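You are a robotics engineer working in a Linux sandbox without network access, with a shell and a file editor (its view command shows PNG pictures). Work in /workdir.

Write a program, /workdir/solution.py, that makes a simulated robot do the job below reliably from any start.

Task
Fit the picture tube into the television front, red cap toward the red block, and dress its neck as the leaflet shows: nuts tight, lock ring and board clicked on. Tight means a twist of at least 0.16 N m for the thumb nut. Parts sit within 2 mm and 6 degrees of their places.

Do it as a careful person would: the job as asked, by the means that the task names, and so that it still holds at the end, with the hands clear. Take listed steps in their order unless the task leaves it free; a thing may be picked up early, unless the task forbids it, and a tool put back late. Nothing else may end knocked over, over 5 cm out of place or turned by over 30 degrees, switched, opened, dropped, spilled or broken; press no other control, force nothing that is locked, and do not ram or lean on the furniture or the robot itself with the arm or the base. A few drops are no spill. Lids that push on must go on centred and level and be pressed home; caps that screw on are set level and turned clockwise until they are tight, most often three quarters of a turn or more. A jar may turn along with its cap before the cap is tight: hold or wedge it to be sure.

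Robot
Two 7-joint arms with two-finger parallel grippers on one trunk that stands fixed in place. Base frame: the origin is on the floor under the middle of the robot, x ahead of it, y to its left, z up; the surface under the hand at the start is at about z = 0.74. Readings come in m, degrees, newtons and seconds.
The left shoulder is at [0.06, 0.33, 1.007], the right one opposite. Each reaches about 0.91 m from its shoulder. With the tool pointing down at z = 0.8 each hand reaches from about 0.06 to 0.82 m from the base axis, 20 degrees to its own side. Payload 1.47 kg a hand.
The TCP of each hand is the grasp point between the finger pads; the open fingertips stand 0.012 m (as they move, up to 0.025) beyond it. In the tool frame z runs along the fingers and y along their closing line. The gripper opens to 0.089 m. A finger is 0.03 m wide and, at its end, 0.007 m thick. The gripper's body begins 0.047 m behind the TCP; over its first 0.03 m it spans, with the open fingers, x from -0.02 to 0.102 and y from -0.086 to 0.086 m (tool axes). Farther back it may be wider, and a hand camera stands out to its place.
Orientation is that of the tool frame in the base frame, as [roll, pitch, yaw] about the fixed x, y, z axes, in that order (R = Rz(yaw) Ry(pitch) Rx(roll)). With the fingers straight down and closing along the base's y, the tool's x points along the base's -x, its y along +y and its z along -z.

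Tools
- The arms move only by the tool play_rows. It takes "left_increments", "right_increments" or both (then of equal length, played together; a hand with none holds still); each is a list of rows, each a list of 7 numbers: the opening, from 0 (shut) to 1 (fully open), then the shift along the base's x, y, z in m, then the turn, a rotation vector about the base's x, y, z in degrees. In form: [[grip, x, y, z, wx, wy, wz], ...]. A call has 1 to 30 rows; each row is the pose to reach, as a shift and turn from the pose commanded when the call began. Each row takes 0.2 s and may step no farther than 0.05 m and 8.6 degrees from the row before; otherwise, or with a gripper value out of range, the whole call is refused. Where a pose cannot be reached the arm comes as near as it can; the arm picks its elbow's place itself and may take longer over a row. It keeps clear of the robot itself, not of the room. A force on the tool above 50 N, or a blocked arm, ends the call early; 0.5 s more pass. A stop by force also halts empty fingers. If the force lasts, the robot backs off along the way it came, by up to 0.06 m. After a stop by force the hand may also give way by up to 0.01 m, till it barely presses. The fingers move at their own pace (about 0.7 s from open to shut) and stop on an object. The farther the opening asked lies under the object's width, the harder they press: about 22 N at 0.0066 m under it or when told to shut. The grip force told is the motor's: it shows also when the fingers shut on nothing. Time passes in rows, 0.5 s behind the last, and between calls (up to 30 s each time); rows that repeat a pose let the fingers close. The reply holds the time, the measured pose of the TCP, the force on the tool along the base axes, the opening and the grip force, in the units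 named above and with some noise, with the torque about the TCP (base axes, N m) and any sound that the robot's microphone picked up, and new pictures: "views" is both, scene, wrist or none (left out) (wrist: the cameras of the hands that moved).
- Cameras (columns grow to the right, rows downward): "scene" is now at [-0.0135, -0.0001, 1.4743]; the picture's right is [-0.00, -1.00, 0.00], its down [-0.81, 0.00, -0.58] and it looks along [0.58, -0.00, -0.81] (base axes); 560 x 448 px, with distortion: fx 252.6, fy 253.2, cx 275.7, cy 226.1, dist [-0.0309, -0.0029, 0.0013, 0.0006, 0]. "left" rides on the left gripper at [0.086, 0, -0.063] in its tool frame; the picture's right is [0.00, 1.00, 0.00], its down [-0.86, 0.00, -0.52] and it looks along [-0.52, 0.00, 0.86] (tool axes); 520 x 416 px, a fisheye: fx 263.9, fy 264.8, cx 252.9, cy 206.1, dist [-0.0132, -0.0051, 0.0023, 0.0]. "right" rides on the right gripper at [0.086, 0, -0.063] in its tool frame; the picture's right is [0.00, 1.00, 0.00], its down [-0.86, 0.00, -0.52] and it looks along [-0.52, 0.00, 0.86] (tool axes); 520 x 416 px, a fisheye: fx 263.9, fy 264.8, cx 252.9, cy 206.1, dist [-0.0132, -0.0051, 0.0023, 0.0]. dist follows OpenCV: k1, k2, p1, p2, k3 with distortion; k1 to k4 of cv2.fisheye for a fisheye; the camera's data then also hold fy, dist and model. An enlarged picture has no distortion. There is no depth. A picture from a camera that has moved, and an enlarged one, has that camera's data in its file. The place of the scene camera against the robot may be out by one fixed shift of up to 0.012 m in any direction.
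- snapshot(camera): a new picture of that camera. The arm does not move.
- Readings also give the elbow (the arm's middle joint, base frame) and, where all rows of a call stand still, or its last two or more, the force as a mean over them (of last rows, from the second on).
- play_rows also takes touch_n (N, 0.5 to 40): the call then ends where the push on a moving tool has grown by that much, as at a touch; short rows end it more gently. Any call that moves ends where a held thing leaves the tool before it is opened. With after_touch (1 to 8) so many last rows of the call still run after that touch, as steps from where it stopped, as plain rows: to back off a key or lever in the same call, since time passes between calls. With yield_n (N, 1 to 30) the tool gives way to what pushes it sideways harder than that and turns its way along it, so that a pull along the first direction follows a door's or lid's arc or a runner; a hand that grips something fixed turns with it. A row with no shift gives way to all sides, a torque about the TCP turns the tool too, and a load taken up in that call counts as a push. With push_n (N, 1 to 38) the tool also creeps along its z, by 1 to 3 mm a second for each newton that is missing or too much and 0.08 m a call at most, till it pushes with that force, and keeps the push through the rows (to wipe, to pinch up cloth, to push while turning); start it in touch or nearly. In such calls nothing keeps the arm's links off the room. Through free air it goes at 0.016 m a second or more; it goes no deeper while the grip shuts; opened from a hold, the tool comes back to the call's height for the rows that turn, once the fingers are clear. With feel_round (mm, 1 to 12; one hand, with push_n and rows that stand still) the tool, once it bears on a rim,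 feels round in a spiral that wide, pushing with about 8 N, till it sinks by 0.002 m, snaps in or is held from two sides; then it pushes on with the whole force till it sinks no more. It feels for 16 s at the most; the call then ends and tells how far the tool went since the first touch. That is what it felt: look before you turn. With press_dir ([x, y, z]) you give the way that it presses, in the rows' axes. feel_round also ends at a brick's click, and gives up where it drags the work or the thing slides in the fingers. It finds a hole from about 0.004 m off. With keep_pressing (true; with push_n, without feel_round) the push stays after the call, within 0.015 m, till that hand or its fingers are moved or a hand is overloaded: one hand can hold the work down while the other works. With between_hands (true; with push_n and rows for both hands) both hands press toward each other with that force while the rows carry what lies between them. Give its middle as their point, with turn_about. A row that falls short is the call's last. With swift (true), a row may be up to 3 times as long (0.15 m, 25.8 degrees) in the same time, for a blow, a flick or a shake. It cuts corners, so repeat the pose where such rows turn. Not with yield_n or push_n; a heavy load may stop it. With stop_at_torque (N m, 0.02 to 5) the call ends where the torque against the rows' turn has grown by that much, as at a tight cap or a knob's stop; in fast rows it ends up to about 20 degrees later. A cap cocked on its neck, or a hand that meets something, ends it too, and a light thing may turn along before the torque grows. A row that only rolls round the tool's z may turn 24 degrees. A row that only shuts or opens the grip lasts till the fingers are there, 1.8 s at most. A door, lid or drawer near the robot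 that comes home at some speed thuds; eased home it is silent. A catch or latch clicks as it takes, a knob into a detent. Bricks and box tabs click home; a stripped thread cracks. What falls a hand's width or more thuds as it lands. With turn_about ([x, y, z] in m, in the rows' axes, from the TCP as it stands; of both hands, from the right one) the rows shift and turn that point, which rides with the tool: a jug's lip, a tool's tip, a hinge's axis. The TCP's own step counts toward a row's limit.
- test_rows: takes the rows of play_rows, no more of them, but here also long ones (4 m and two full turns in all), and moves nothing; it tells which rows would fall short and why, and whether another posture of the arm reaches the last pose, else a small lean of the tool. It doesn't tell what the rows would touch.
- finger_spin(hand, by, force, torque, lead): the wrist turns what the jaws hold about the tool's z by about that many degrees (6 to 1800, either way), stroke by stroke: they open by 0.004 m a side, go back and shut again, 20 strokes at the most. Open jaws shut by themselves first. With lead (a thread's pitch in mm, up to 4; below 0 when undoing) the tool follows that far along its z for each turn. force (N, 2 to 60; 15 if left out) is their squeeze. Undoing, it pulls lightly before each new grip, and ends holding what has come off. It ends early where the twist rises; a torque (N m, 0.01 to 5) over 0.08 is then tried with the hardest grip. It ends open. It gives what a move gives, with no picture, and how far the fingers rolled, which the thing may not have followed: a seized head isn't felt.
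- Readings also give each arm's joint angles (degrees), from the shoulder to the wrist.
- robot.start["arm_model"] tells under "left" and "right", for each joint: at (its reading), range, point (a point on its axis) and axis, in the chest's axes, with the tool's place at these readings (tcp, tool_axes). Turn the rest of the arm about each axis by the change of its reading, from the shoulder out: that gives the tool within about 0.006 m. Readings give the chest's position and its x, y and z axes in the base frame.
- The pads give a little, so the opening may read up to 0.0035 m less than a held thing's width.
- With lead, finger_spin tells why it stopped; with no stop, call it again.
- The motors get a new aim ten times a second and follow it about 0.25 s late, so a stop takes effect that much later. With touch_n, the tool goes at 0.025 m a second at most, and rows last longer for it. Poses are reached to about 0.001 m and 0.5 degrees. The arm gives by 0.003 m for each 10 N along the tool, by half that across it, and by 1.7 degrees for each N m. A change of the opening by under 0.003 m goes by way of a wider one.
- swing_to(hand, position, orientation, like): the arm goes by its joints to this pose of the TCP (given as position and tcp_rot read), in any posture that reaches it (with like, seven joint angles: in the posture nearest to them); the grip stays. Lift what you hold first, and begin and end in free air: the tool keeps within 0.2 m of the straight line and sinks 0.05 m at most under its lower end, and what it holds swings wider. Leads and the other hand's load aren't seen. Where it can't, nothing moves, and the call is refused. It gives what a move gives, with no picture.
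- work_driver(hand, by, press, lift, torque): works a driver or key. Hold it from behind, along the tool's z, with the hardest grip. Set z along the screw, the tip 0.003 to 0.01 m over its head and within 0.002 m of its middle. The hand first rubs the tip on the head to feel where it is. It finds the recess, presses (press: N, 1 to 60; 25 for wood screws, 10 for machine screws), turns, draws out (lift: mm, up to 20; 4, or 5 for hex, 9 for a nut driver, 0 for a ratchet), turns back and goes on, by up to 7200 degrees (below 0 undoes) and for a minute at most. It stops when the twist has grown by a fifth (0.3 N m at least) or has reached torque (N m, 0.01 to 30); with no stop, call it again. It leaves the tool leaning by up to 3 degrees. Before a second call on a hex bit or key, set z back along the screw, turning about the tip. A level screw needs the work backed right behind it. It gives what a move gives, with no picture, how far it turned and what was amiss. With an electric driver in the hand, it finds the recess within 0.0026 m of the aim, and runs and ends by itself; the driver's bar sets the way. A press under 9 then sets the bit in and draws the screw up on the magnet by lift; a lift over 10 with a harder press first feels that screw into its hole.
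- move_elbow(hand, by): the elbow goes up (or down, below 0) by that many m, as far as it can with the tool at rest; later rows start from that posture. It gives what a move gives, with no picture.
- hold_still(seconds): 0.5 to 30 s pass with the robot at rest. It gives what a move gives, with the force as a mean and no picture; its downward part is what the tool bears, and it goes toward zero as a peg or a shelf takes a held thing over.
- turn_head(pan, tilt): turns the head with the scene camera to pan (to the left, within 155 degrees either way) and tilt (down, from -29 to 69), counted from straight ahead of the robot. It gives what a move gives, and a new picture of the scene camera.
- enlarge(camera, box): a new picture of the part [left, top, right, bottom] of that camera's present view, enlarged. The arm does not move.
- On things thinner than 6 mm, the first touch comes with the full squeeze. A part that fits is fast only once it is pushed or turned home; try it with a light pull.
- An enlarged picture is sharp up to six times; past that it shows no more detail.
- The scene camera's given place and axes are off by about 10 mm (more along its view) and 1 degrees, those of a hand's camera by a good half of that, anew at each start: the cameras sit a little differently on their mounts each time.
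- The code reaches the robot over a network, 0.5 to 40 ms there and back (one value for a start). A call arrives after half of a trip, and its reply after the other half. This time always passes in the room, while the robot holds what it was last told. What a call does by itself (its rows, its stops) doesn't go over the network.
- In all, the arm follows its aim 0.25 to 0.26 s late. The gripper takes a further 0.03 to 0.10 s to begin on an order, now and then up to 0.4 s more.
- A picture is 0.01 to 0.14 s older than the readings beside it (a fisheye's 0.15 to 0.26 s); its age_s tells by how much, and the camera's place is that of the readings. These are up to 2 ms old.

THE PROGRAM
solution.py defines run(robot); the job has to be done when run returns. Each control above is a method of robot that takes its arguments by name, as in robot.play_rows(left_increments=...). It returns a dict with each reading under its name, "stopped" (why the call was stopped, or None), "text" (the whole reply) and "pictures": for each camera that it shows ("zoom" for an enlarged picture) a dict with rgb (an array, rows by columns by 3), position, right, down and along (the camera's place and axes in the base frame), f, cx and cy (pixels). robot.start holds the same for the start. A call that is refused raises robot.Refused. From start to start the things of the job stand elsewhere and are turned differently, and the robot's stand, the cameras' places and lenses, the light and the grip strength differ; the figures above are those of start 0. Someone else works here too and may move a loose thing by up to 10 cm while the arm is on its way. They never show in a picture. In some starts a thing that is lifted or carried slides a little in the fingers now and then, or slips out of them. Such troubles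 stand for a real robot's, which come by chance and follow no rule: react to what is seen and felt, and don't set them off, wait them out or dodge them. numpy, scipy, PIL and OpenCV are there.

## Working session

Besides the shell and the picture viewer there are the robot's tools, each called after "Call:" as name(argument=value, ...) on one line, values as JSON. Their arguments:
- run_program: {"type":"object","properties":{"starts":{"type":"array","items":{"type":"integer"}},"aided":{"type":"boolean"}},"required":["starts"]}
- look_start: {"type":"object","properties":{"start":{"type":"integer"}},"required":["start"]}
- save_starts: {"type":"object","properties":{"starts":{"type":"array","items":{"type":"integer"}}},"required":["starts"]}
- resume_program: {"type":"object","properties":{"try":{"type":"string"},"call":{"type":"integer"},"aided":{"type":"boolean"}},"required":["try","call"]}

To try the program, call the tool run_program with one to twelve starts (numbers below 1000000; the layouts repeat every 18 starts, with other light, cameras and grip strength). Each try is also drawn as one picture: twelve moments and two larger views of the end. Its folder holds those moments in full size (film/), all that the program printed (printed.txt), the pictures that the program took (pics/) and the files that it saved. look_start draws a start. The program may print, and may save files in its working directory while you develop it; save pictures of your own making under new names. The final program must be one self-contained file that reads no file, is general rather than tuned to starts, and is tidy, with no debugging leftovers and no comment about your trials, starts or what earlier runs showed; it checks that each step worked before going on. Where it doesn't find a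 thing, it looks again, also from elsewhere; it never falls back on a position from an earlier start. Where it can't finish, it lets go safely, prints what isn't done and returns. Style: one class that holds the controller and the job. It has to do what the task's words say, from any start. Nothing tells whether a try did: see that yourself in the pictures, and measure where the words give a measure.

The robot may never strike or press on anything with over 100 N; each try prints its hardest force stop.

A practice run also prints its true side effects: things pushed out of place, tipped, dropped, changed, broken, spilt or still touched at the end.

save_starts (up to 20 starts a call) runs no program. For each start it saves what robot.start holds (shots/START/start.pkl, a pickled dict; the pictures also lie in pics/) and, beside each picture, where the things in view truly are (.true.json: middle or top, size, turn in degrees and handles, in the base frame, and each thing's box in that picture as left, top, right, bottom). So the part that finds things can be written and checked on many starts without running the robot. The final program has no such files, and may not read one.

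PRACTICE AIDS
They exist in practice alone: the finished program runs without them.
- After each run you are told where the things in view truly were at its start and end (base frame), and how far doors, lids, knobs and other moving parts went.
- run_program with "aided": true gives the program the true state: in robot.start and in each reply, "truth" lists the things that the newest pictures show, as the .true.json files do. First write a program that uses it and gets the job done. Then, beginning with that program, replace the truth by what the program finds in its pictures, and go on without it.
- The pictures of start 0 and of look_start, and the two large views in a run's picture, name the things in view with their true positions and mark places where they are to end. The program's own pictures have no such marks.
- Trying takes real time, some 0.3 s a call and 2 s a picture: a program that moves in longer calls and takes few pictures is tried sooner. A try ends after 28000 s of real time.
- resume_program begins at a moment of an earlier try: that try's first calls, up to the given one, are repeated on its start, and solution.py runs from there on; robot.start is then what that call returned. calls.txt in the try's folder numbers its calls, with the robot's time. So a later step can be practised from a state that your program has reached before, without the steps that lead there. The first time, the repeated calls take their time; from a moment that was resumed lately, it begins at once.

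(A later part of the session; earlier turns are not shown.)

```bash
cd /workdir; ls; wc -l src/*; cat build.sh; cat src/10_head.py src/20_parts.py
```

```text
__pycache__
build.sh
cal1.py
cal2.py
cal3.py
corr3_left.npy
corr3_right.npy
devlib.py
e.py
ed.py
lg.sh
m015.py
meas.py
meas2.py
meas3.py
montage.py
off.py
off2.py
pick.py
pics
runs
shots
solution.py
src
src_018b
start0
t1.py
t10.py
t11.py
t2.py
t3.py
t4.py
t5.py
t6.py
t7.py
t8.py
t9.py
tune.py
tune2.py
tune3.py
view.py
vis.py
x1.py
x2.py
  175 src/10_head.py
  101 src/20_parts.py
  273 src/30_see.py
  190 src/40_move.py
  406 src/50_job.py
   54 src/90_dev.py
 1199 total
#!/bin/sh
cd /workdir && cat src/10_head.py src/20_parts.py src/30_see.py src/40_move.py src/50_job.py src/90_dev.py $1 > solution.py && python -m py_compile solution.py
"""Assembles the television: tube, thumb nuts, coil, yoke, rings, lock ring and board.

Poses are 4x4 matrices in the base frame, in metres. Shapes are given in millimetres, in a frame at the
foot of each part: x along the long side of the television, -y toward the red block, z up.
"""
from contextlib import suppress
from functools import cache
from itertools import chain, islice, pairwise, product
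from types import SimpleNamespace

import cv2
import numpy as np
from scipy.spatial.transform import Rotation

MM = 0.001
UP = np.array([0.0, 0.0, 1.0])
FLIP = np.diag([1.0, -1.0, -1.0, 1.0])
CORNERS = ((1, 1), (-1, -1), (-1, 1), (1, -1))
inv = np.linalg.inv
norm = np.linalg.norm


def frame(x=0.0, y=0.0, z=0.0, yaw=0.0, pitch=0.0, roll=0.0):
    pose = np.eye(4)
    pose[:3, :3] = Rotation.from_euler("ZYX", [yaw, pitch, roll], degrees=True).as_matrix()
    pose[:3, 3] = x, y, z
    return pose


def shifted(pose, x=0.0, y=0.0, z=0.0):
    pose = pose.copy()
    pose[:3, 3] += x, y, z
    return pose


def apply(pose, points):
    return (np.reshape(points, (-1, 3)) @ pose[:3, :3].T + pose[:3, 3]).reshape(np.shape(points))


def wrap(angle):
    return (angle + 180.0) % 360.0 - 180.0


def heading(vector):
    return np.degrees(np.arctan2(vector[1], vector[0]))


def tilt(pose):
    return np.degrees(np.arccos(min(1.0, abs(pose[2, 2]))))


def turn_vector(pose):
    return Rotation.from_matrix(pose[:3, :3]).as_rotvec(degrees=True)


def gap(pose, other):
    """How far two poses are apart, in mm and in degrees."""
    return norm(pose[:3, 3] - other[:3, 3]) / MM, norm(turn_vector(pose @ inv(other)))


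def between(start, goal, step=40.0, turn=8.0, spin=None):
    """Poses from start to goal, at most step (mm) and turn (degrees) apart, easing in and out.

    spin is the turn about the vertical, where it is not to go the shortest way.
    """
    if spin is None:
        spin = wrap(heading(goal[:, 0]) - heading(start[:, 0]))
    slant = turn_vector(inv(frame(yaw=spin) @ start) @ goal)
    count = int(np.ceil(max(gap(start, goal)[0] / step, (abs(spin) + norm(slant)) / turn, 0.01)))
    shares = np.cumsum([0.5] + [1.0] * (count - 1) + [0.5]) / count
    poses = []
    for share in shares:
        pose = frame(yaw=spin * share) @ start
        pose[:3, :3] = pose[:3, :3] @ Rotation.from_rotvec(slant * share, degrees=True).as_matrix()
        pose[:3, 3] = start[:3, 3] + share * (goal[:3, 3] - start[:3, 3])
        poses.append(pose)
    return poses


def finger_length(opening):
    """How far (mm) the fingertips stand beyond the TCP; they swing on an arc."""
    return np.sqrt(55 ** 2 - (opening / 2 - 9) ** 2) - 30.7


def camera_pose(picture):
    pose = frame(*picture["position"])
    pose[:3, :3] = Rotation.from_matrix(np.transpose([picture[axis] for axis in ("right", "down", "along")])).as_matrix()
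    return pose


def unit(vectors):
    return vectors / np.maximum(norm(vectors, axis=-1, keepdims=True), 1e-12)


def line(start, end, top, bottom=None, radius=0.0, step=4.0):
    """Samples of a straight edge that has the material on its left.

    A row holds a point, the tangent, the depth of the wall under the point, and the radius of a round rod.
    """
    start, end = np.array(start, float), np.array(end, float)
    count = max(1, round(norm(end - start) / step))
    rows = np.zeros((count, 8))
    rows[:, :2] = start + (end - start) * ((np.arange(count) + 0.5) / count)[:, None]
    rows[:, 2:] = top, *unit(end - start), 0.0, 0.0 if bottom is None else top - bottom, radius
    return rows


def arc(radius, top, bottom=None, centre=(0, 0), span=(0, 360), step=3.0):
    """Samples of a round edge; a span that runs backward makes it the edge of a hole."""
    count = max(6, round(radius * np.radians(abs(span[1] - span[0])) / step))
    angles = np.radians(span[0] + (span[1] - span[0]) * (np.arange(count) + 0.5) / count)
    way = np.sign(span[1] - span[0])
    rows = np.zeros((count, 8))
    rows[:, :2] = centre + radius * np.c_[np.cos(angles), np.sin(angles)]
    rows[:, 3:5] = way * np.c_[-np.sin(angles), np.cos(angles)]
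    rows[:, 2], rows[:, 6] = top, 0.0 if bottom is None else top - bottom
    return rows


def hole(radius, top, bottom=None, centre=(0, 0), step=3.0):
    return arc(radius, top, bottom, centre, (360, 0), step)


def sides(half_x, half_y, corner, top, bottom=None, inward=False, step=4.0):
    """The four straight sides of a rectangle, without its corners."""
    x, y = half_x - corner, half_y - corner
    ends = [((-x, -half_y), (x, -half_y)), ((half_x, -y), (half_x, y)),
            ((x, half_y), (-x, half_y)), ((-half_x, y), (-half_x, -y))]
    return np.vstack([line(*(pair[::-1] if inward else pair), top, bottom, step=step) for pair in ends])


def shank(radius, bottom, top):
    """The two outlines of an upright cylinder."""
    return np.array([[0, 0, z, 0, 0, 1, 0, side * radius] for z in np.arange(bottom, top, 3.0) for side in (1, -1)])


def mirrored(rows):
    """A quarter of a shape, repeated in all four quadrants."""
    return np.vstack([rows * [x, y, 1, y, x, 1, 1, 1] for x, y in CORNERS])


def path(corners, top, bottom=None, radius=0.0, step=4.0):
    return np.vstack([line(a, b, top, bottom, radius, step) for a, b in zip(corners, corners[1:])])


def spots(top, *places):
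    return np.array([[x, y, top, 1, 0, 0, 0, 0] for x, y in places], float)


def project(view, points):
    local = apply(inv(view.pose), points)
    return view.centre + view.focal * local[..., :2] / np.maximum(local[..., 2:], MM)


def sample(image, pixels):
    pixels = pixels.astype(np.float32)
    return cv2.remap(image, pixels[..., 0], pixels[..., 1], cv2.INTER_LINEAR, borderMode=cv2.BORDER_REPLICATE)


def nudged(pose, change):
    """The pose after a shift (mm) and a turn (degrees) about its own origin, both along the base axes."""
    pose = shifted(pose, *change[:3] * MM)
    pose[:3, :3] = Rotation.from_rotvec(change[3:6], degrees=True).as_matrix() @ pose[:3, :3]
    return pose


def solve(errors, axes, rounds=5):
    """Robust least squares: the change that makes the errors small, made up of axes of the size to be expected."""
    amount = np.zeros(len(axes))
    for _ in range(rounds):
        error = errors(amount @ axes)
        slopes = np.array([errors(amount @ axes + 1e-3 * axis) - error for axis in axes]) / 1e-3
        weighted = slopes / (1 + error ** 2)
        amount -= np.linalg.solve(weighted @ slopes.T + np.eye(len(axes)), weighted @ error + amount)
    return amount @ axes


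def part(name, edges, paint, symmetry, solids=(), **handling):
    """A kind of part.

    edges, paint (coloured patches) and solids (radius and top of what hides edges) tell how it looks;
    symmetry is the turn that maps its outline on itself, 0 if it is round. Of the handling, width is where
    the fingers hold it, hold the place of the fingertips, yaws and leans the ways the hand may stand, fits
    the turn between equally good seats, entry the height over the front from which it is lowered, press
    the force that seats it, and rest the height at which it waits over the mat.
    """
    edges = np.vstack(edges)
    radius = norm(edges[:, :2], axis=1).max()
    usual = dict(yaws=range(0, 360, 30), leans=(0, -8, 8), fits=symmetry or 30, entry=NECK_TOP, press=4.0,
                 rest=0.0, drop=0.0, snaps=False, play=0.0, bright=False, reaches=(max(1.5, radius / 35), 1.5, 1.0, 0.6, 0.4))
    return SimpleNamespace(name=name, edges=edges, paint=paint, symmetry=symmetry, solids=solids, radius=radius,
                           height=max([edges[:, 2].max()] + [top for _, top in solids]), **usual | handling)


def magnet(colour):
    tab = np.vstack([line((27.3, 0), (27.3, 3.2), 3, 0, step=1.6), line((27, 3.5), (21, 3.5), 3, 0, step=1.6)])
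    return part(f"{colour} ring",
                [mirrored(tab), mirrored(arc(20.45, 3, 0, span=(13, 90), step=2)), hole(14.6, 3, 0, step=2)],
                [(colour, arc(17.5, 3)), (colour, spots(3, (24, 0), (-24, 0)))], 180,
                width=40.9, hold=(0, 0, -2.5), yaws=(0, 180), rest=8.0, drop=5.5)


def on_neck(kind, height):
    """A kind of part as it looks at that height on the neck, which hides some of it."""
    if kind.entry < NECK_TOP or kind is BOARD:
        return kind
    neck = [(11, NECK_TOP - 10 - height)] + [(14, SLEEVE_TOP - height)] * (kind.rest > 0)
    return SimpleNamespace(**vars(kind) | {"solids": [*kind.solids, *neck]})


NECK_TOP = 189.0
STUDS = [(82.0 * x, 66.0 * y) for x, y in CORNERS]
RIM_EDGES = [sides(105, 87.5, 16, 14.2, 0), sides(101, 83.5, 12, 14.2, 3.2, inward=True)]
WINDOW = sides(56, 43, 14, 3.1, 0, inward=True)
BLOCK = ("red", line((-26, -73), (26, -73), 14))
WIRE = [(10, -47.9), (19, -47.9), (42.1, -46), (58.2, -33.2), (60.5, -14), (60.5, 0)]
DODECAGON = [(11.5 * np.cos(a), 11.5 * np.sin(a)) for a in np.radians(np.arange(15, 376, 30))]
TRACES = np.vstack([line(a, b, 14, step=1.5) for a, b in [
    ((5, -19.8), (-20, -19.8)), ((8.5, -25.3), (17.5, -16)), ((17.7, -15), (17.7, -2)), ((20.3, -14), (20.3, 1)),
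    ((6, 20), (6, 14)), ((9.9, 14), (9.9, 20)), ((11, 20), (11, 14)), ((15, 14), (15, 20)), ((-16.6, 8), (-16.6, 0))]])

RIM = part("television front", RIM_EDGES, [BLOCK, ("pale", sides(103, 85.5, 16, 14))], 360,
           solids=[(13, NECK_TOP), (30, 70), (52, 36)], bright=True)
FRONT = part("television front",
             [*RIM_EDGES, WINDOW] + [arc(7.9, 24.2, centre=stud) for stud in STUDS],
             [BLOCK, ("pale", sides(80, 55, 10, 3, step=10))], 360)
SILHOUETTE = part("television front", [RIM_EDGES[0], WINDOW], [], 360,
                  reaches=(16, 12, 8, 5, 3))
TUBE = part("picture tube",
            [mirrored(np.vstack([hole(4.05, 22.8, 20.6, STUDS[0], 2), arc(9.4, 22.8, 20.6, STUDS[0], (-60, 140), 2),
                                 line((66.3, 43), (78.3, 52.7), 22.8, 20.6), line((72.3, 68.5), (56.3, 55.6), 22.8, 20.6),
                                 line((64, 0), (64, 16), 30.3), line((24, 51.55), (0, 51.55), 30.3),
                                 line((54.9, 16), (54.9, 0), 30.3), line((0, 42.4), (24, 42.4), 30.3)])),
             shank(11.15, 100, 172)],
            [("red", spots(52, (0, -37), (4, -37), (-4, -37))), ("dark", sides(46, 34, 16, 36, step=8))], 360,
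            solids=[(6, 185), (11, 178), (22, 90), (36, 60)],
            width=22.4, hold=(0, 0, 133), leans=(0,), entry=24.0, press=8.0)
NUT = part("thumb nut", [path(DODECAGON, 20, 9, step=1.2), hole(3.4, 20, step=1)], [("yellow", arc(7.3, 20))], 30,
           width=22.4, hold=(0, 0, 8), leans=(0,), entry=35.0, press=2.5)
COIL = part("coil",
            [mirrored(path(way, 3.5, radius=-3.12)) for way in (WIRE, WIRE[::-1])]
            + [sides(8.9, 5.9, 1.5, 17.3, step=2) + [0, 50.4, 0, 0, 0, 0, 0, 0]],
            [("dark", mirrored(path(WIRE, 3.5))), ("pale", spots(17.3, (0, 50), (5, 50), (-5, 50)))], 360,
            width=18.2, hold=(0, 58, 8.5), yaws=(90, 270), leans=(0, 7, 9, -8), entry=NECK_TOP + 1, play=26.0)
YOKE = part("yoke", [arc(14.15, 67.1, step=2), hole(11.6, 68, step=2), arc(22.45, 40, 37, step=2),
                     shank(14.25, 44, 66), arc(28.2, 0.3)],
            [("copper", arc(26, 7)), ("pale", arc(18.5, 40))], 0, solids=[(13.8, 67), (22, 37)],
            width=28.5, hold=(0, 0, 48), leans=(0, -8, -14), press=7.0)
MAGNETS = [magnet(colour) for colour in ("purple", "red", "blue")]
SPACER = part("spacer", [arc(19.48, 3, 0, step=2), hole(14.6, 3, 0, step=2)], [("yellow", arc(17, 3))], 0,
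              width=38.9, hold=(0, 0, -2.5), rest=8.0, drop=4.0)
LOCK = part("lock ring", [arc(18.75, 12.9, 0, step=2), hole(11.6, 12.9, 6, step=2)], [("dark", arc(15.2, 13))], 0,
            width=38.0, hold=(0, 0, 3.5), press=12.0, snaps=True)
BOARD = part("board", [sides(26, 26, 3, 14, 12.4, step=2), sides(12, 12, 2, 27, step=2)],
             [("green", sides(21, 21, 0, 14)), ("pale", sides(8, 8, 0, 27))], 90, solids=[(14, 26)],
             width=26.1, hold=(0, 0, 17), yaws=range(0, 360, 90), fits=360, press=16.0, snaps=True)

# The leaflet: each part with the place of its foot in the front's frame.
STEPS = ([(TUBE, (0, 0, 4))] + [(NUT, (*stud, 32)) for stud in STUDS] + [(COIL, (0, 0, 34)), (YOKE, (0, 0, 78))]
         + [(MAGNETS[layer // 2], (0, 0, 118 + 3 * layer)) for layer in range(6)]
         + [(SPACER, (0, 0, 136)), (LOCK, (0, 0, 140)), (BOARD, (0, 0, 180))])
SLEEVE_TOP = 145.0
FREE_RUN = 2090.0  # degrees that a thumb nut turns with hardly any twist
HOVER = 10.0

HANDS = {"left": 1, "right": -1}
FULL_OPENING = 89.0
TABLE = 0.74
WORKSPACE = ((0.18, 0.9), (-0.66, 0.72))
HUES = {"mat": (-0.55, -0.22), "red": (1.3, -0.05), "blue": (-0.6, 0.75), "purple": (0.55, 0.85),
        "yellow": (0.22, -1.3), "green": (-0.45, -0.95), "grey": (0.03, -0.05), "copper": (0.85, -1.0)}
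# Twist, lean and roll of the hand in degrees, and how far it stands aside in mm.
CALIBRATION_VIEWS = ((0, -22, 0, 0), (-100, 0, 0, 45), (0, 0, 20, 0), (100, 0, 0, -45), (20, 0, -20, 0))
# The ways a pose may change in a fit: each row is a shift (mm) and a turn (degrees) of the size to be expected.
FREE = np.diag([20, 20, 10, 10, 10, 20.0])
LEVEL = FREE[[0, 1, 5]]
```

```bash
cd /workdir; cat src/30_see.py
```

```text
class TelevisionAssembler:
    """Controls both arms and carries out the leaflet."""

    def __init__(self, robot):
        self.robot = robot
        self.state = robot.start
        self.lens = dict(robot.start["pictures"])
        self.aim = {hand: self.tool(hand) for hand in HANDS}
        self.opening = dict.fromkeys(HANDS, FULL_OPENING)
        self.mount = {hand: inv(self.tool(hand)) @ camera_pose(self.lens[hand]) for hand in HANDS}
        self.stated_mount = dict(self.mount)
        self.shoulder = {hand: np.add(self.state["chest position"], [0.06, 0.33 * side, 0])
                         for hand, side in HANDS.items()}
        self.todo = list(STEPS)
        self.front = frame(z=TABLE)
        self.neck = np.zeros(3)
        self.mat = None
        self.scene_shift = np.zeros(3)
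        self.loose, self.fitted = [], []
        self.load = None
        self.clicked = False
        self.searches = 0

    # ---- Measuring parts in pictures

    def enlarge(self, camera, pose, points):
        """A sharp, undistorted picture of the points, by a camera that stands at pose."""
        lens = self.lens[camera]
        local = apply(inv(pose), points)
        off_axis = norm(local[:, :2], axis=1)
        angle = np.arctan2(off_axis, local[:, 2])
        distance = angle if lens.get("model") == "fisheye" else np.tan(np.minimum(angle, 1.3))
        pixels = [lens["cx"], lens["cy"]] + lens["f"] * unit(local[:, :2]) * distance[:, None]
        size = np.array(np.shape(lens["rgb"])[1::-1])
        low, high = np.clip(pixels.min(0) - 4, 0, size), np.clip(pixels.max(0) + 4, 0, size)
        half = np.maximum((high - low) / 2, 44)
        middle = np.clip((low + high) / 2, half, size - half)
        box = [int(edge) for edge in (*(middle - half), *(middle + half))]
        return self.robot.enlarge(camera=camera, box=box)["pictures"]["zoom"]

    def photograph(self, hand, points, margin):
        """The hand camera's view of the points, with a margin (mm) round them."""
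        tool = self.tool(hand)
        points = np.vstack([points + np.array([x, y, 0]) * margin * MM for x, y in CORNERS])
        picture = self.enlarge(hand, tool @ self.mount[hand], points)
        tool[:3, :3] = (camera_pose(picture) @ inv(self.stated_mount[hand]))[:3, :3]
        return SimpleNamespace(rgb=cv2.GaussianBlur(np.float32(picture["rgb"]), (0, 0), 0.8), focal=picture["f"],
                               centre=np.array([picture["cx"], picture["cy"]]), pose=tool @ self.mount[hand],
                               tool=tool, opening=self.width(hand))

    def overview(self):
        """The whole workspace, put together from enlargements of the scene camera as if it looked straight down."""
        for hand in HANDS:
            self.park(hand)
        self.state = self.robot.turn_head(pan=0, tilt=55)
        stated = camera_pose(self.state["pictures"]["scene"])
        (near, far), (right, left) = WORKSPACE
        view = SimpleNamespace(pose=frame(*stated[:3, 3] + self.scene_shift, -90) @ FLIP, focal=760.0,
                               centre=np.zeros(2), tool=None)
        view.centre = -project(view, [far, left, TABLE])
        width, height = np.int32(project(view, [near, right, TABLE]))
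        canvas = np.zeros((height, width, 3), np.uint8)
        to_ray = view.pose[:3, :3] @ inv([[view.focal, 0, view.centre[0]], [0, view.focal, view.centre[1]], [0, 0, 1]])
        for xs in pairwise(np.linspace(near, far, 3)):
            for ys in pairwise(np.linspace(right, left, 4)):
                tile = self.enlarge("scene", stated, np.array([[x, y, TABLE] for x in xs for y in ys]))
                to_pixel = [[tile["f"], 0, tile["cx"]], [0, tile["f"], tile["cy"]], [0, 0, 1]] @ camera_pose(tile)[:3, :3].T
                cv2.warpPerspective(np.array(tile["rgb"], np.uint8), to_pixel @ to_ray, (width, height), canvas,
                                    cv2.INTER_LINEAR | cv2.WARP_INVERSE_MAP, cv2.BORDER_TRANSPARENT)
        view.rgb = np.float32(canvas)
        return view

    @staticmethod
    def hand_boxes(opening):
        """The hand as boxes in the tool frame (mm), two corners each; the fingers come first."""
        half = opening / 2
        finger = [[(-15, half, -30), (15, half + 8, 24)], [(-9, half, -30), (9, half + 15, 12)],
                  [(-16, half, -47), (16, half + 24, -14)], [(-10, 0, -100), (10, half + 42, -47)]]
        body = [[(-24, -42, -125), (24, 42, -47)], [(-56, -16, -125), (0, 16, -80)],
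                [(0, -22, -125), (112, 22, -60)], [(-48, -48, -300), (48, 48, -135)]]
        return np.sort(np.vstack([finger, np.array(finger) * [1, -1, 1], body]), axis=1)

    def visible(self, view, points):
        """Which points lie in the picture and not behind a finger."""
        pixels = project(view, points)
        seen = ((pixels > 4) & (pixels < np.array(view.rgb.shape[1::-1]) - 5)).all(-1)
        if view.tool is not None:
            eye = apply(inv(view.tool), view.pose[:3, 3]) / MM
            sight = apply(inv(view.tool), points) / MM - eye + 1e-9
            for low, high in self.hand_boxes(view.opening - 0.6)[:9]:
                ends = np.stack([(low - eye) / sight, (high - eye) / sight])
                enters, leaves = ends.min(0).max(-1), ends.max(0).min(-1)
                seen &= (enters > leaves) | (enters > 1) | (leaves < 0)
        return seen

    def contour(self, view, kind, pose, reach):
        """The points (m, in the part's frame) where a part shows a clear edge, their tangents, and which are on top."""
        eye = apply(inv(pose), view.pose[:3, 3]) / MM
        points, tangents, drop, rod = np.split(kind.edges, [3, 6, 7], axis=1)
        points = points + rod * unit(np.cross(tangents, eye - points))
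        facing = (np.cross(tangents, UP) * unit(eye - points)).sum(1)
        wall = facing * drop[:, 0] * view.focal / norm(eye - points, axis=1)
        wide = wall > (0.7 if kind is SILHOUETTE else 1.5 * reach + 1)
        top = (wide & (kind is not SILHOUETTE)) | (wall < 0.7)
        points = np.vstack([points[top], (points - drop * UP)[wide]])
        tangents = np.vstack([tangents[top], tangents[wide]])
        seen = self.visible(view, apply(pose, points * MM))
        sight = eye - points
        for radius, height in kind.solids:
            way = sight[:, :2] * ((height - points[:, 2]) / sight[:, 2])[:, None]
            along = np.clip(-(points[:, :2] * way).sum(1) / ((way ** 2).sum(1) + 1e-9), 0, 1)
            seen &= (norm(points[:, :2] + along[:, None] * way, axis=1) > radius) | (points[:, 2] > height - 0.5)
        return points[seen] * MM, tangents[seen], np.arange(len(points))[seen] < top.sum()

    def match(self, view, kind, pose, reach):
        """Pairs the contour with the edges that the picture shows within reach (pixels) of it."""
        points, tangents, on_top = self.contour(view, kind, pose, reach)
        if len(points) < 10:
            return None
        pixels = project(view, apply(pose, points))
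        along = unit(project(view, apply(pose, points + 1e-4 * tangents)) - pixels)
        normals = along[:, ::-1] * [1, -1]
        steps = np.arange(-reach - 1, reach + 1.01, 0.5)
        across = pixels[:, None] + steps[:, None] * normals[:, None]
        profile = np.mean([sample(view.rgb, across + side * along[:, None]) for side in (-2, 0, 2)], axis=0)
        slope = norm(profile[:, 2:] - profile[:, :-2], axis=2)
        peaks = (slope[:, 1:-1] > slope[:, :-2]) & (slope[:, 1:-1] >= slope[:, 2:])
        if kind.bright:
            peaks[on_top] &= (profile[on_top, 3:-1] - profile[on_top, 1:-3]).sum(2) > 0
        ranked = peaks * slope[:, 1:-1] * np.exp(-0.5 * (steps[2:-2] / reach) ** 2)
        best, rows = ranked.argmax(1), np.arange(len(points))
        before, peak, after = (slope[rows, best + k] for k in range(3))
        offset = steps[best + 2] + np.clip((before - after) / np.minimum(before - 2 * peak + after, -1e-6), -1, 1) / 4
        contrast = ranked.max(1) / (profile.mean((1, 2)) + 25)
        return SimpleNamespace(points=points, pixels=pixels + offset[:, None] * normals, normals=normals,
                               offset=offset, weight=np.clip((contrast - 0.03) / 0.1, 0, 1))

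    @staticmethod
    def misfit(view, pose, pairs):
        return pairs.weight * ((project(view, apply(pose, pairs.points)) - pairs.pixels) * pairs.normals).sum(1)

    def fit(self, view, kind, pose, freedom):
        """Draws a pose onto the edges in the picture. Returns it, and the share of the contour that agrees."""
        freedom = freedom * [1, 1, 1, 1, 1, kind.symmetry > 0]
        pixel = norm(pose[:3, 3] - view.pose[:3, 3]) / view.focal / MM
        for reach in np.clip(np.array(kind.reaches) / pixel, 2, 10 if kind.paint else 40):
            pairs = self.match(view, kind, pose, reach)
            if pairs is None:
                return pose, 0.0
            pose = nudged(pose, solve(lambda change: self.misfit(view, nudged(pose, change), pairs) * 3 / reach, freedom))
        agreeing = np.abs(self.misfit(view, pose, pairs)) < pairs.weight * max(1.0, 0.25 / pixel)
        return pose, np.mean(agreeing & (pairs.weight > 0.2))

    def refine(self, view, kind, pose, freedom, tries):
        """The best of many fits, each begun a little off the best so far: parallel edges mislead a single one."""
        best = self.fit(view, kind, pose, freedom)
        size = np.repeat([2.0, min(5.0, 120 / kind.radius)], 3) * [1, 1, 1, 1, 1, kind.symmetry > 0]
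        for index, jolt in enumerate(np.random.default_rng(0).normal(size=(tries, len(freedom)))):
            if best[1] > 0.92:
                break
            start = nudged(best[0] if index % 3 else pose, jolt @ unit(freedom) * size)
            best = max(best, self.fit(view, kind, start, freedom), key=lambda fit: fit[1])
        return self.fit(view, kind, best[0], freedom)

    @staticmethod
    def colours(rgb, middle_grey):
        """Where a picture has each of the colours that parts are told by."""
        tone = np.log(rgb + 10)
        red, blue = tone[..., 0] - tone[..., 1], tone[..., 2] - tone[..., 1]
        nearest = np.argmin([(red - hue[0]) ** 2 + (blue - hue[1]) ** 2 for hue in HUES.values()], axis=0)
        masks = {name: nearest == index for index, name in enumerate(HUES)}
        bright = rgb.max(-1) / middle_grey
        return masks | {"dark": (bright < 0.7) & (masks["grey"] | masks["mat"]), "pale": (bright > 0.6) & masks["grey"]}

    def scan(self, view, kind, pose, reach, turn, cell):
        """Scores every place within reach (mm) and turn (degrees) of a pose, by edge directions and colours.

        Returns the best score for each cell of a grid about the pose, and the turn that gave it.
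        """
        cells, border = np.int32(np.broadcast_to(reach, 2) / cell), int((kind.radius + 8) / cell) + 3
        steps = [np.arange(-count - border, count + border + 1) * cell for count in cells]
        grid = np.stack(np.meshgrid(*steps, 0.0, indexing="ij"), axis=-1)[:, :, 0]
        blur = 0.4 * cell * MM * view.focal / norm(pose[:3, 3] - view.pose[:3, 3])
        image = cv2.GaussianBlur(view.rgb, (0, 0), max(blur, 0.3))
        middle_grey = np.median(view.rgb[::4, ::4].max(-1)) + 1

        @cache
        def layer(height):
            points = apply(pose, (grid + height * UP) * MM)
            return sample(image, project(view, points)), self.visible(view, points)

        def soften(values, height):
            return cv2.GaussianBlur(np.float32(values * layer(height)[1]), (0, 0), 0.6)

        terms = []
        edges = kind.edges[kind.edges[:, 5] == 0]
        edges = edges[::max(1, len(edges) // 70)]
        edges[:, :3] += edges[:, 7:] * np.cross(edges[:, 3:6], UP)
        for height in np.unique(edges[:, 2]):
            dx, dy = np.gradient(np.log(layer(height)[0] + 20), axis=(0, 1))
            total = (dx ** 2 + dy ** 2).sum(-1) + 0.012
            maps = [soften(each.sum(-1) / total, height) for each in (dy ** 2 - dx ** 2, -2 * dx * dy)]
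            terms.append((edges[edges[:, 2] == height], maps, 1 / len(edges)))
        for index, (name, rows) in enumerate(kind.paint):
            maps = [soften(self.colours(layer(rows[0, 2])[0], middle_grey)[name], rows[0, 2])]
            terms.append((rows, maps, 1 / len(rows) / len(kind.paint)))
            if index == 0:
                around = arc(kind.radius + 8, 0, step=kind.radius / 2)
                terms.append((around, maps, -0.6 / len(around)))

        size = 2 * cells + 1
        best, turns = np.full(size, -1.0, np.float32), np.zeros(size)
        turn = min(turn, kind.symmetry / 2)
        for angle in np.linspace(-turn, turn, 1 + 2 * round(np.radians(turn) * kind.radius / cell / 1.5)):
            score, spin = np.zeros_like(best), frame(yaw=angle)
            for rows, maps, weight in terms:
                corners = np.rint(apply(spin, rows[:, :3])[:, :2] / cell).astype(int) + border
                doubled = 2 * (np.arctan2(rows[:, 4], rows[:, 3]) + np.radians(angle))
                gains = np.c_[np.cos(doubled), np.sin(doubled)] if len(maps) == 2 else np.ones((len(rows), 1))
                for (i, j), gain in zip(corners, np.float32(weight * gains)):
                    for values, factor in zip(maps, gain):
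                        score += factor * values[i:i + size[0], j:j + size[1]]
            turns[score > best] = angle
            best = np.maximum(best, score)
        return best, turns

    def detect(self, view, kind, pose, reach, turn=180, cell=None, count=1):
        """The likeliest places of a kind of part near a pose, best first, each with its score (up to 2)."""
        cell = cell or max(kind.radius / 24, np.max(reach) / 350)
        scores, turns = self.scan(view, kind, pose, reach, turn, cell)
        found = []
        for _ in range(count):
            i, j = np.unravel_index(scores.argmax(), scores.shape)
            x, y = (np.array([i, j]) - np.array(scores.shape) // 2) * cell * MM
            found.append((pose @ frame(x, y, 0, turns[i, j]), float(scores[i, j])))
            cv2.circle(scores, (int(j), int(i)), int(1.5 * kind.radius / cell), -1, -1)
        return found

    def measure(self, view, kind, guess, expected):
        """The pose of a part near a guess, or None. Height and slant stay as guessed unless the picture differs.

        Where the part is expected, as in the fingers or in its seat, a poorer view of it will do.
        """
        pose, score = self.detect(view, kind, guess, *((9, 15) if expected else (28, 180)))[0]
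        if kind.radius > 40:
            pose, _ = self.detect(view, kind, pose, kind.radius / 12, 5, kind.radius / 80)[0]
        kept, kept_share = self.refine(view, kind, pose, LEVEL, 12)
        if expected:
            unmoved = self.fit(view, kind, guess, LEVEL)
            kept, kept_share = unmoved if unmoved[1] > kept_share - 0.03 else (kept, kept_share)
        free, free_share = self.refine(view, kind, kept, FREE, 90 if kind is COIL else 20)
        differs = abs((inv(kept) @ free)[2, 3]) > 0.8 * MM or tilt(inv(kept) @ free) > 45 / kind.radius
        pose, share = (free, free_share) if differs and free_share > kept_share + 0.03 else (kept, kept_share)
        self.note(view, kind, guess, score, kept, kept_share, free, free_share, pose)
        return pose if (share > 0.42 if expected else score > 0.7 and share > 0.5) else None

    def look(self, hand, kind, guess, expected=False):
        """Takes a picture with the hand's camera and measures a part in it."""
        view = self.photograph(hand, apply(guess, kind.edges[:, :3] * MM), 9 if expected else 28)
        pose = self.measure(view, kind, guess, expected)
        if kind is BOARD and pose is not None and not expected:
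            return max((pose @ frame(yaw=yaw) for yaw in range(0, 360, 90)), key=lambda pose: self.traces(view, pose))
        return pose

    @staticmethod
    def traces(view, pose):
        """How well the board's printed traces agree with a pose; the outline alone leaves four ways open."""
        outward = np.cross(TRACES[:, 3:6], UP)
        points = TRACES[:, :3] + np.array([-0.7, 0.5])[:, None, None] * outward
        on, beside = np.log(sample(view.rgb, project(view, apply(pose, points * MM)))[..., 1] + 10)
        return np.clip(on - beside, -0.1, 0.1).mean()
```

```bash
cd /workdir; cat src/40_move.py
```

```text
    # ---- Moving the hands

    def tool(self, hand):
        return frame(*self.state[f"{hand}_position"], *self.state[f"{hand}_tcp_rot"][::-1])

    def width(self, hand):
        return self.state[f"{hand}_grip_width"] / MM

    def play(self, hand, poses, **options):
        """Leads a hand through the poses. Returns why it stopped early, or None."""
        longest = np.array([49, 8.5]) * (3 if options.get("swift") else 1)
        poses = [pose for start, goal in pairwise([self.aim[hand], *poses])
                 for pose in ([goal] if all(gap(start, goal) < longest) else between(start, goal))]
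        for first in range(0, len(poses), 30):
            batch, start = poses[first:first + 30], self.aim[hand]
            rows, turned = [], np.zeros(3)
            for pose in batch:
                turn = turn_vector(pose @ inv(start))
                turned = min(turn, turn - 360 * unit(turn), key=lambda each: norm(each - turned))
                rows.append(np.r_[self.opening[hand] / FULL_OPENING, pose[:3, 3] - start[:3, 3], turned].tolist())
            self.state = self.robot.play_rows(**{f"{hand}_increments": rows}, **options)
            self.clicked |= any(sound in str(self.state.get("heard")) for sound in ("snap", "click"))
            distance, angle = gap(self.tool(hand), batch[-1])
            if self.state["stopped"] or distance > 10 or angle > 4:
                self.aim[hand] = self.tool(hand)
                return self.state["stopped"] or "the arm fell short"
            self.aim[hand] = batch[-1]
        return None

    def move(self, hand, goal, step=10.0, rest=0, **options):
        return self.play(hand, between(self.aim[hand], goal, step, 5.0) + [goal] * rest, **options)

    def set_grip(self, hand, opening):
        self.opening[hand] = min(opening, FULL_OPENING)
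        self.play(hand, [self.aim[hand]] * (3 if opening == 0 else 1))

    def descend(self, hand, goals, force):
        """Goes slowly through the goals until the tool is pushed back with that force. Returns whether it was."""
        self.aim[hand] = self.tool(hand)
        last_stretch = shifted(goals[-1], z=min(0.006, (self.aim[hand][2, 3] - goals[-1][2, 3]) / 2))
        stops = [self.aim[hand], *goals[:-1], last_stretch]
        poses = [pose for start, goal in pairwise(stops) for pose in between(start, goal, 2.5, 2.0)]
        return bool(self.play(hand, poses + between(last_stretch, goals[-1], 1.0) + [goals[-1]], touch_n=force))

    def rise(self, hand, height, step):
        """Lifts the tool to that height: straight up at first, then inward as far as the arm's reach demands."""
        start = self.aim[hand]
        lift = max(0.0, height - start[2, 3])
        middle, top = (self.within_reach(hand, shifted(start, z=share * lift), 5) for share in (0.6, 1.0))
        self.play(hand, between(start, middle, step)[:-1] + between(middle, top, step) + [top] * 2)

    def twist(self, hand, pose):
        """How far the camera's side is turned from facing away from the shoulder; the last joint follows this."""
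        return wrap(heading(pose[:, 0]) - heading(pose[:3, 3] - self.shoulder[hand]))

    def spare_reach(self, hand, pose):
        """How much farther out (mm) the arm could hold this pose."""
        wrist = pose[:3, 3] - 0.247 * pose[:3, 2] - self.shoulder[hand]
        return (np.sqrt(max(0.649 ** 2 - wrist[2] ** 2, 0)) + 0.076 - norm(wrist[:2])) / MM

    def within_reach(self, hand, pose, spare=8.0):
        outward = unit(pose[:2, 3] - self.shoulder[hand][:2])
        return shifted(pose, *outward * min(0, self.spare_reach(hand, pose) - spare) * MM)

    def obstacles(self, without=None):
        """Points on everything that stands on the table."""
        things = [(FRONT, self.front)] + [(thing.kind, thing.pose) for thing in self.loose if thing is not without]
        things += [(kind, self.front @ seat) for kind, seat in self.fitted if kind is TUBE]
        shapes = [np.vstack([kind.edges[::3]] + [arc(*solid, step=6) for solid in kind.solids]) for kind, _ in things]
        return np.vstack([apply(pose, shape[:, :3] * MM) for shape, (_, pose) in zip(shapes, things)])

    def room(self, pose, boxes, obstacles):
        """The room (mm) that boxes in the tool frame leave to the obstacles, and to the leaflet behind the mat."""
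        local = apply(inv(pose), obstacles[norm(obstacles[:, :2] - pose[:2, 3], axis=1) < 0.22]) / MM
        outside = np.maximum(boxes[:, :1] - local, local - boxes[:, 1:])
        distance = norm(np.maximum(outside, 0), axis=-1) + np.minimum(outside.max(-1), 0)
        corners = apply(pose, np.stack([boxes[:, pick, range(3)] for pick in product((0, 1), repeat=3)]) * MM)
        height = corners[..., 2] - self.front[2, 3]
        behind = np.maximum(self.mat[:, 0].max() + 0.02 + 0.25 * height - corners[..., 0], height - 0.28)
        return distance.min(initial=100), behind.min() / MM

    def park(self, hand):
        home = frame(0.3, 0.47 * HANDS[hand], TABLE + 0.33) @ FLIP
        if gap(self.aim[hand], home)[0] > 20:
            self.travel(hand, home)

    def travel(self, hand, goal):
        """Goes up, across at a height that clears everything, and down to the goal. Returns why it stopped."""
        start = self.aim[hand]
        wrist = self.state[f"{hand}_joint angles"][6] * HANDS[hand]
        bearing = [heading(pose[:3, 3] - self.shoulder[hand]) for pose in (start, goal)]
        spin = self.twist(hand, goal) - wrist - wrap(self.twist(hand, start) - wrist) + bearing[1] - bearing[0]
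        boxes = self.hand_boxes(max(self.opening[hand], self.width(hand)))
        if self.load and self.load.hand == hand:
            shape = self.load.thing.kind.edges[:, :3]
            points = apply(self.load.pose, np.vstack([shape, shape * [1, 1, 0]]) * MM) / MM
            boxes = np.vstack([boxes, [[points.min(0), points.max(0)]]])
        obstacles = self.obstacles(self.load and self.load.thing)
        lowest = max(start[2, 3], goal[2, 3])
        for height in np.arange(lowest, max(lowest, TABLE + 0.33) + 0.02, 0.02):
            up, over = (self.within_reach(hand, shifted(pose, z=height - pose[2, 3])) for pose in (start, goal))
            across = [self.within_reach(hand, pose) for pose in between(up, over, spin=spin)]
            if self.mat is None or all(min(self.room(pose, boxes, obstacles)) > 16 for pose in across):
                break
        rise = between(start, up, 25.0) if gap(start, up)[0] > 2 else []
        sink = between(over, goal, 25.0) if gap(over, goal)[0] > 2 else []
        return self.play(hand, rise + across + sink + [goal] * 3)

    def go(self, hand, goal):
        """Takes a hand to the goal, with the other one out of its way."""
        for other in HANDS.keys() - {hand}:
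            self.park(other)
        return self.travel(hand, goal)

    # ---- Choosing hand and grip

    @staticmethod
    def grip(kind, yaw, lean):
        """The pose of the tool in the frame of the part that it holds."""
        return frame(*np.array(kind.hold) * MM, yaw, lean) @ frame(z=finger_length(kind.width) * MM) @ FLIP

    @staticmethod
    def fingertips(pose, kind):
        """The height of the lowest corner of the fingertips when they are shut on a part."""
        corners = [(15 * x, (kind.width / 2 + 7) * y, finger_length(kind.width)) for x, y in CORNERS]
        return apply(pose, np.array(corners) * MM)[:, 2].min()

    def strain(self, hand, pose, boxes, obstacles, least_room):
        """How awkward a pose is: infinite if the arm cannot hold it, or with less than least_room (mm)."""
        spare, twist = self.spare_reach(hand, pose), abs(self.twist(hand, pose))
        if spare < 8 or twist > 150:
            return np.inf
        room, behind = self.room(pose, boxes, obstacles)
        if room < least_room:
            return np.inf
        return max(0, 35 - spare) / 15 + (twist / 130) ** 4 + max(0, 14 - room) / 3 + max(0, 10 - behind) / 15

    def best_move(self, thing, start, goals, lift):
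        """The easiest way for one hand to take a thing from start to one of the goals, coming from lift (mm) above."""
        kind, obstacles = thing.kind, self.obstacles(thing)
        boxes = self.hand_boxes(kind.width + 16)
        best = SimpleNamespace(cost=np.inf)
        for lean, hand, yaw in product(kind.leans, HANDS, kind.yaws):
            grip = self.grip(kind, yaw, lean)
            cost = abs(lean) / 8 + abs(self.twist(hand, start @ grip) - self.twist(hand, self.aim[hand])) / 500
            if cost < best.cost:
                cost += self.strain(hand, start @ grip, boxes, obstacles, -np.inf)
            for index, goal in enumerate(goals):
                spare = self.spare_reach(hand, shifted(goal @ grip, z=lift * MM)) + kind.play
                if cost < best.cost and spare > 5:
                    total = (cost + max(0, 20 - spare) / 8 + self.strain(hand, goal @ grip, boxes, obstacles, 0)
                             + abs(self.twist(hand, goal @ grip) - self.twist(hand, start @ grip)) / 500)
                    if total < best.cost:
                        best = SimpleNamespace(cost=total, hand=hand, grip=grip, goal=goal, index=index)
        return best

    def free_spots(self, thing, near):
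        """Poses in which a thing could be set down on the mat, nearest first."""
        kind, obstacles = thing.kind, self.obstacles(thing)[:, :2]
        places = np.array(list(product(*(np.arange(low, high, 0.025) for low, high in zip(self.mat.min(0), self.mat.max(0))))))
        for place in sorted(places, key=lambda place: norm(place - near)):
            on_mat = cv2.pointPolygonTest(np.float32(self.mat), place.tolist(), True) > (0.5 * kind.radius + 10) * MM
            nearby = obstacles[norm(obstacles - place, axis=1) < (kind.radius + 30) * MM]
            if on_mat and norm(place - self.front[:2, 3]) > 0.12 and (norm(nearby - place, axis=1) > 0.045).all():
                for yaw in range(0, kind.fits, 45):
                    spot = frame(*place, self.front[2, 3], yaw)
                    outline = apply(spot, kind.edges[::4, :3] * MM)[:, None, :2]
                    if norm(outline - nearby, axis=-1).min(initial=1) > 0.015:
                        yield spot

    def plan(self, thing, seats):
        """How to move a thing to one of its seats, or else to a spot from which the other hand can."""
        lift = thing.kind.entry + HOVER - thing.kind.drop - seats[0][2, 3] / MM
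        goals = [shifted(self.front @ seat, z=thing.kind.drop * MM) for seat in seats]
        move = self.best_move(thing, thing.pose, goals, lift)
        if move.cost < np.inf:
            move.seat = seats[move.index]
            return move
        relays = []
        for spot in islice(self.free_spots(thing, self.front[:2, 3] * [0.7, 0.5]), 600):
            move = self.best_move(thing, thing.pose, [spot], HOVER)
            if move.cost < np.inf:
                move.cost, move.seat = move.cost + self.best_move(thing, spot, goals, lift).cost, None
                relays += [move] if move.cost < np.inf else []
            if len(relays) == 25:
                break
        if not relays:
            raise RuntimeError(f"no hand can bring the {thing.kind.name} to its place")
        return min(relays, key=lambda move: move.cost)
```

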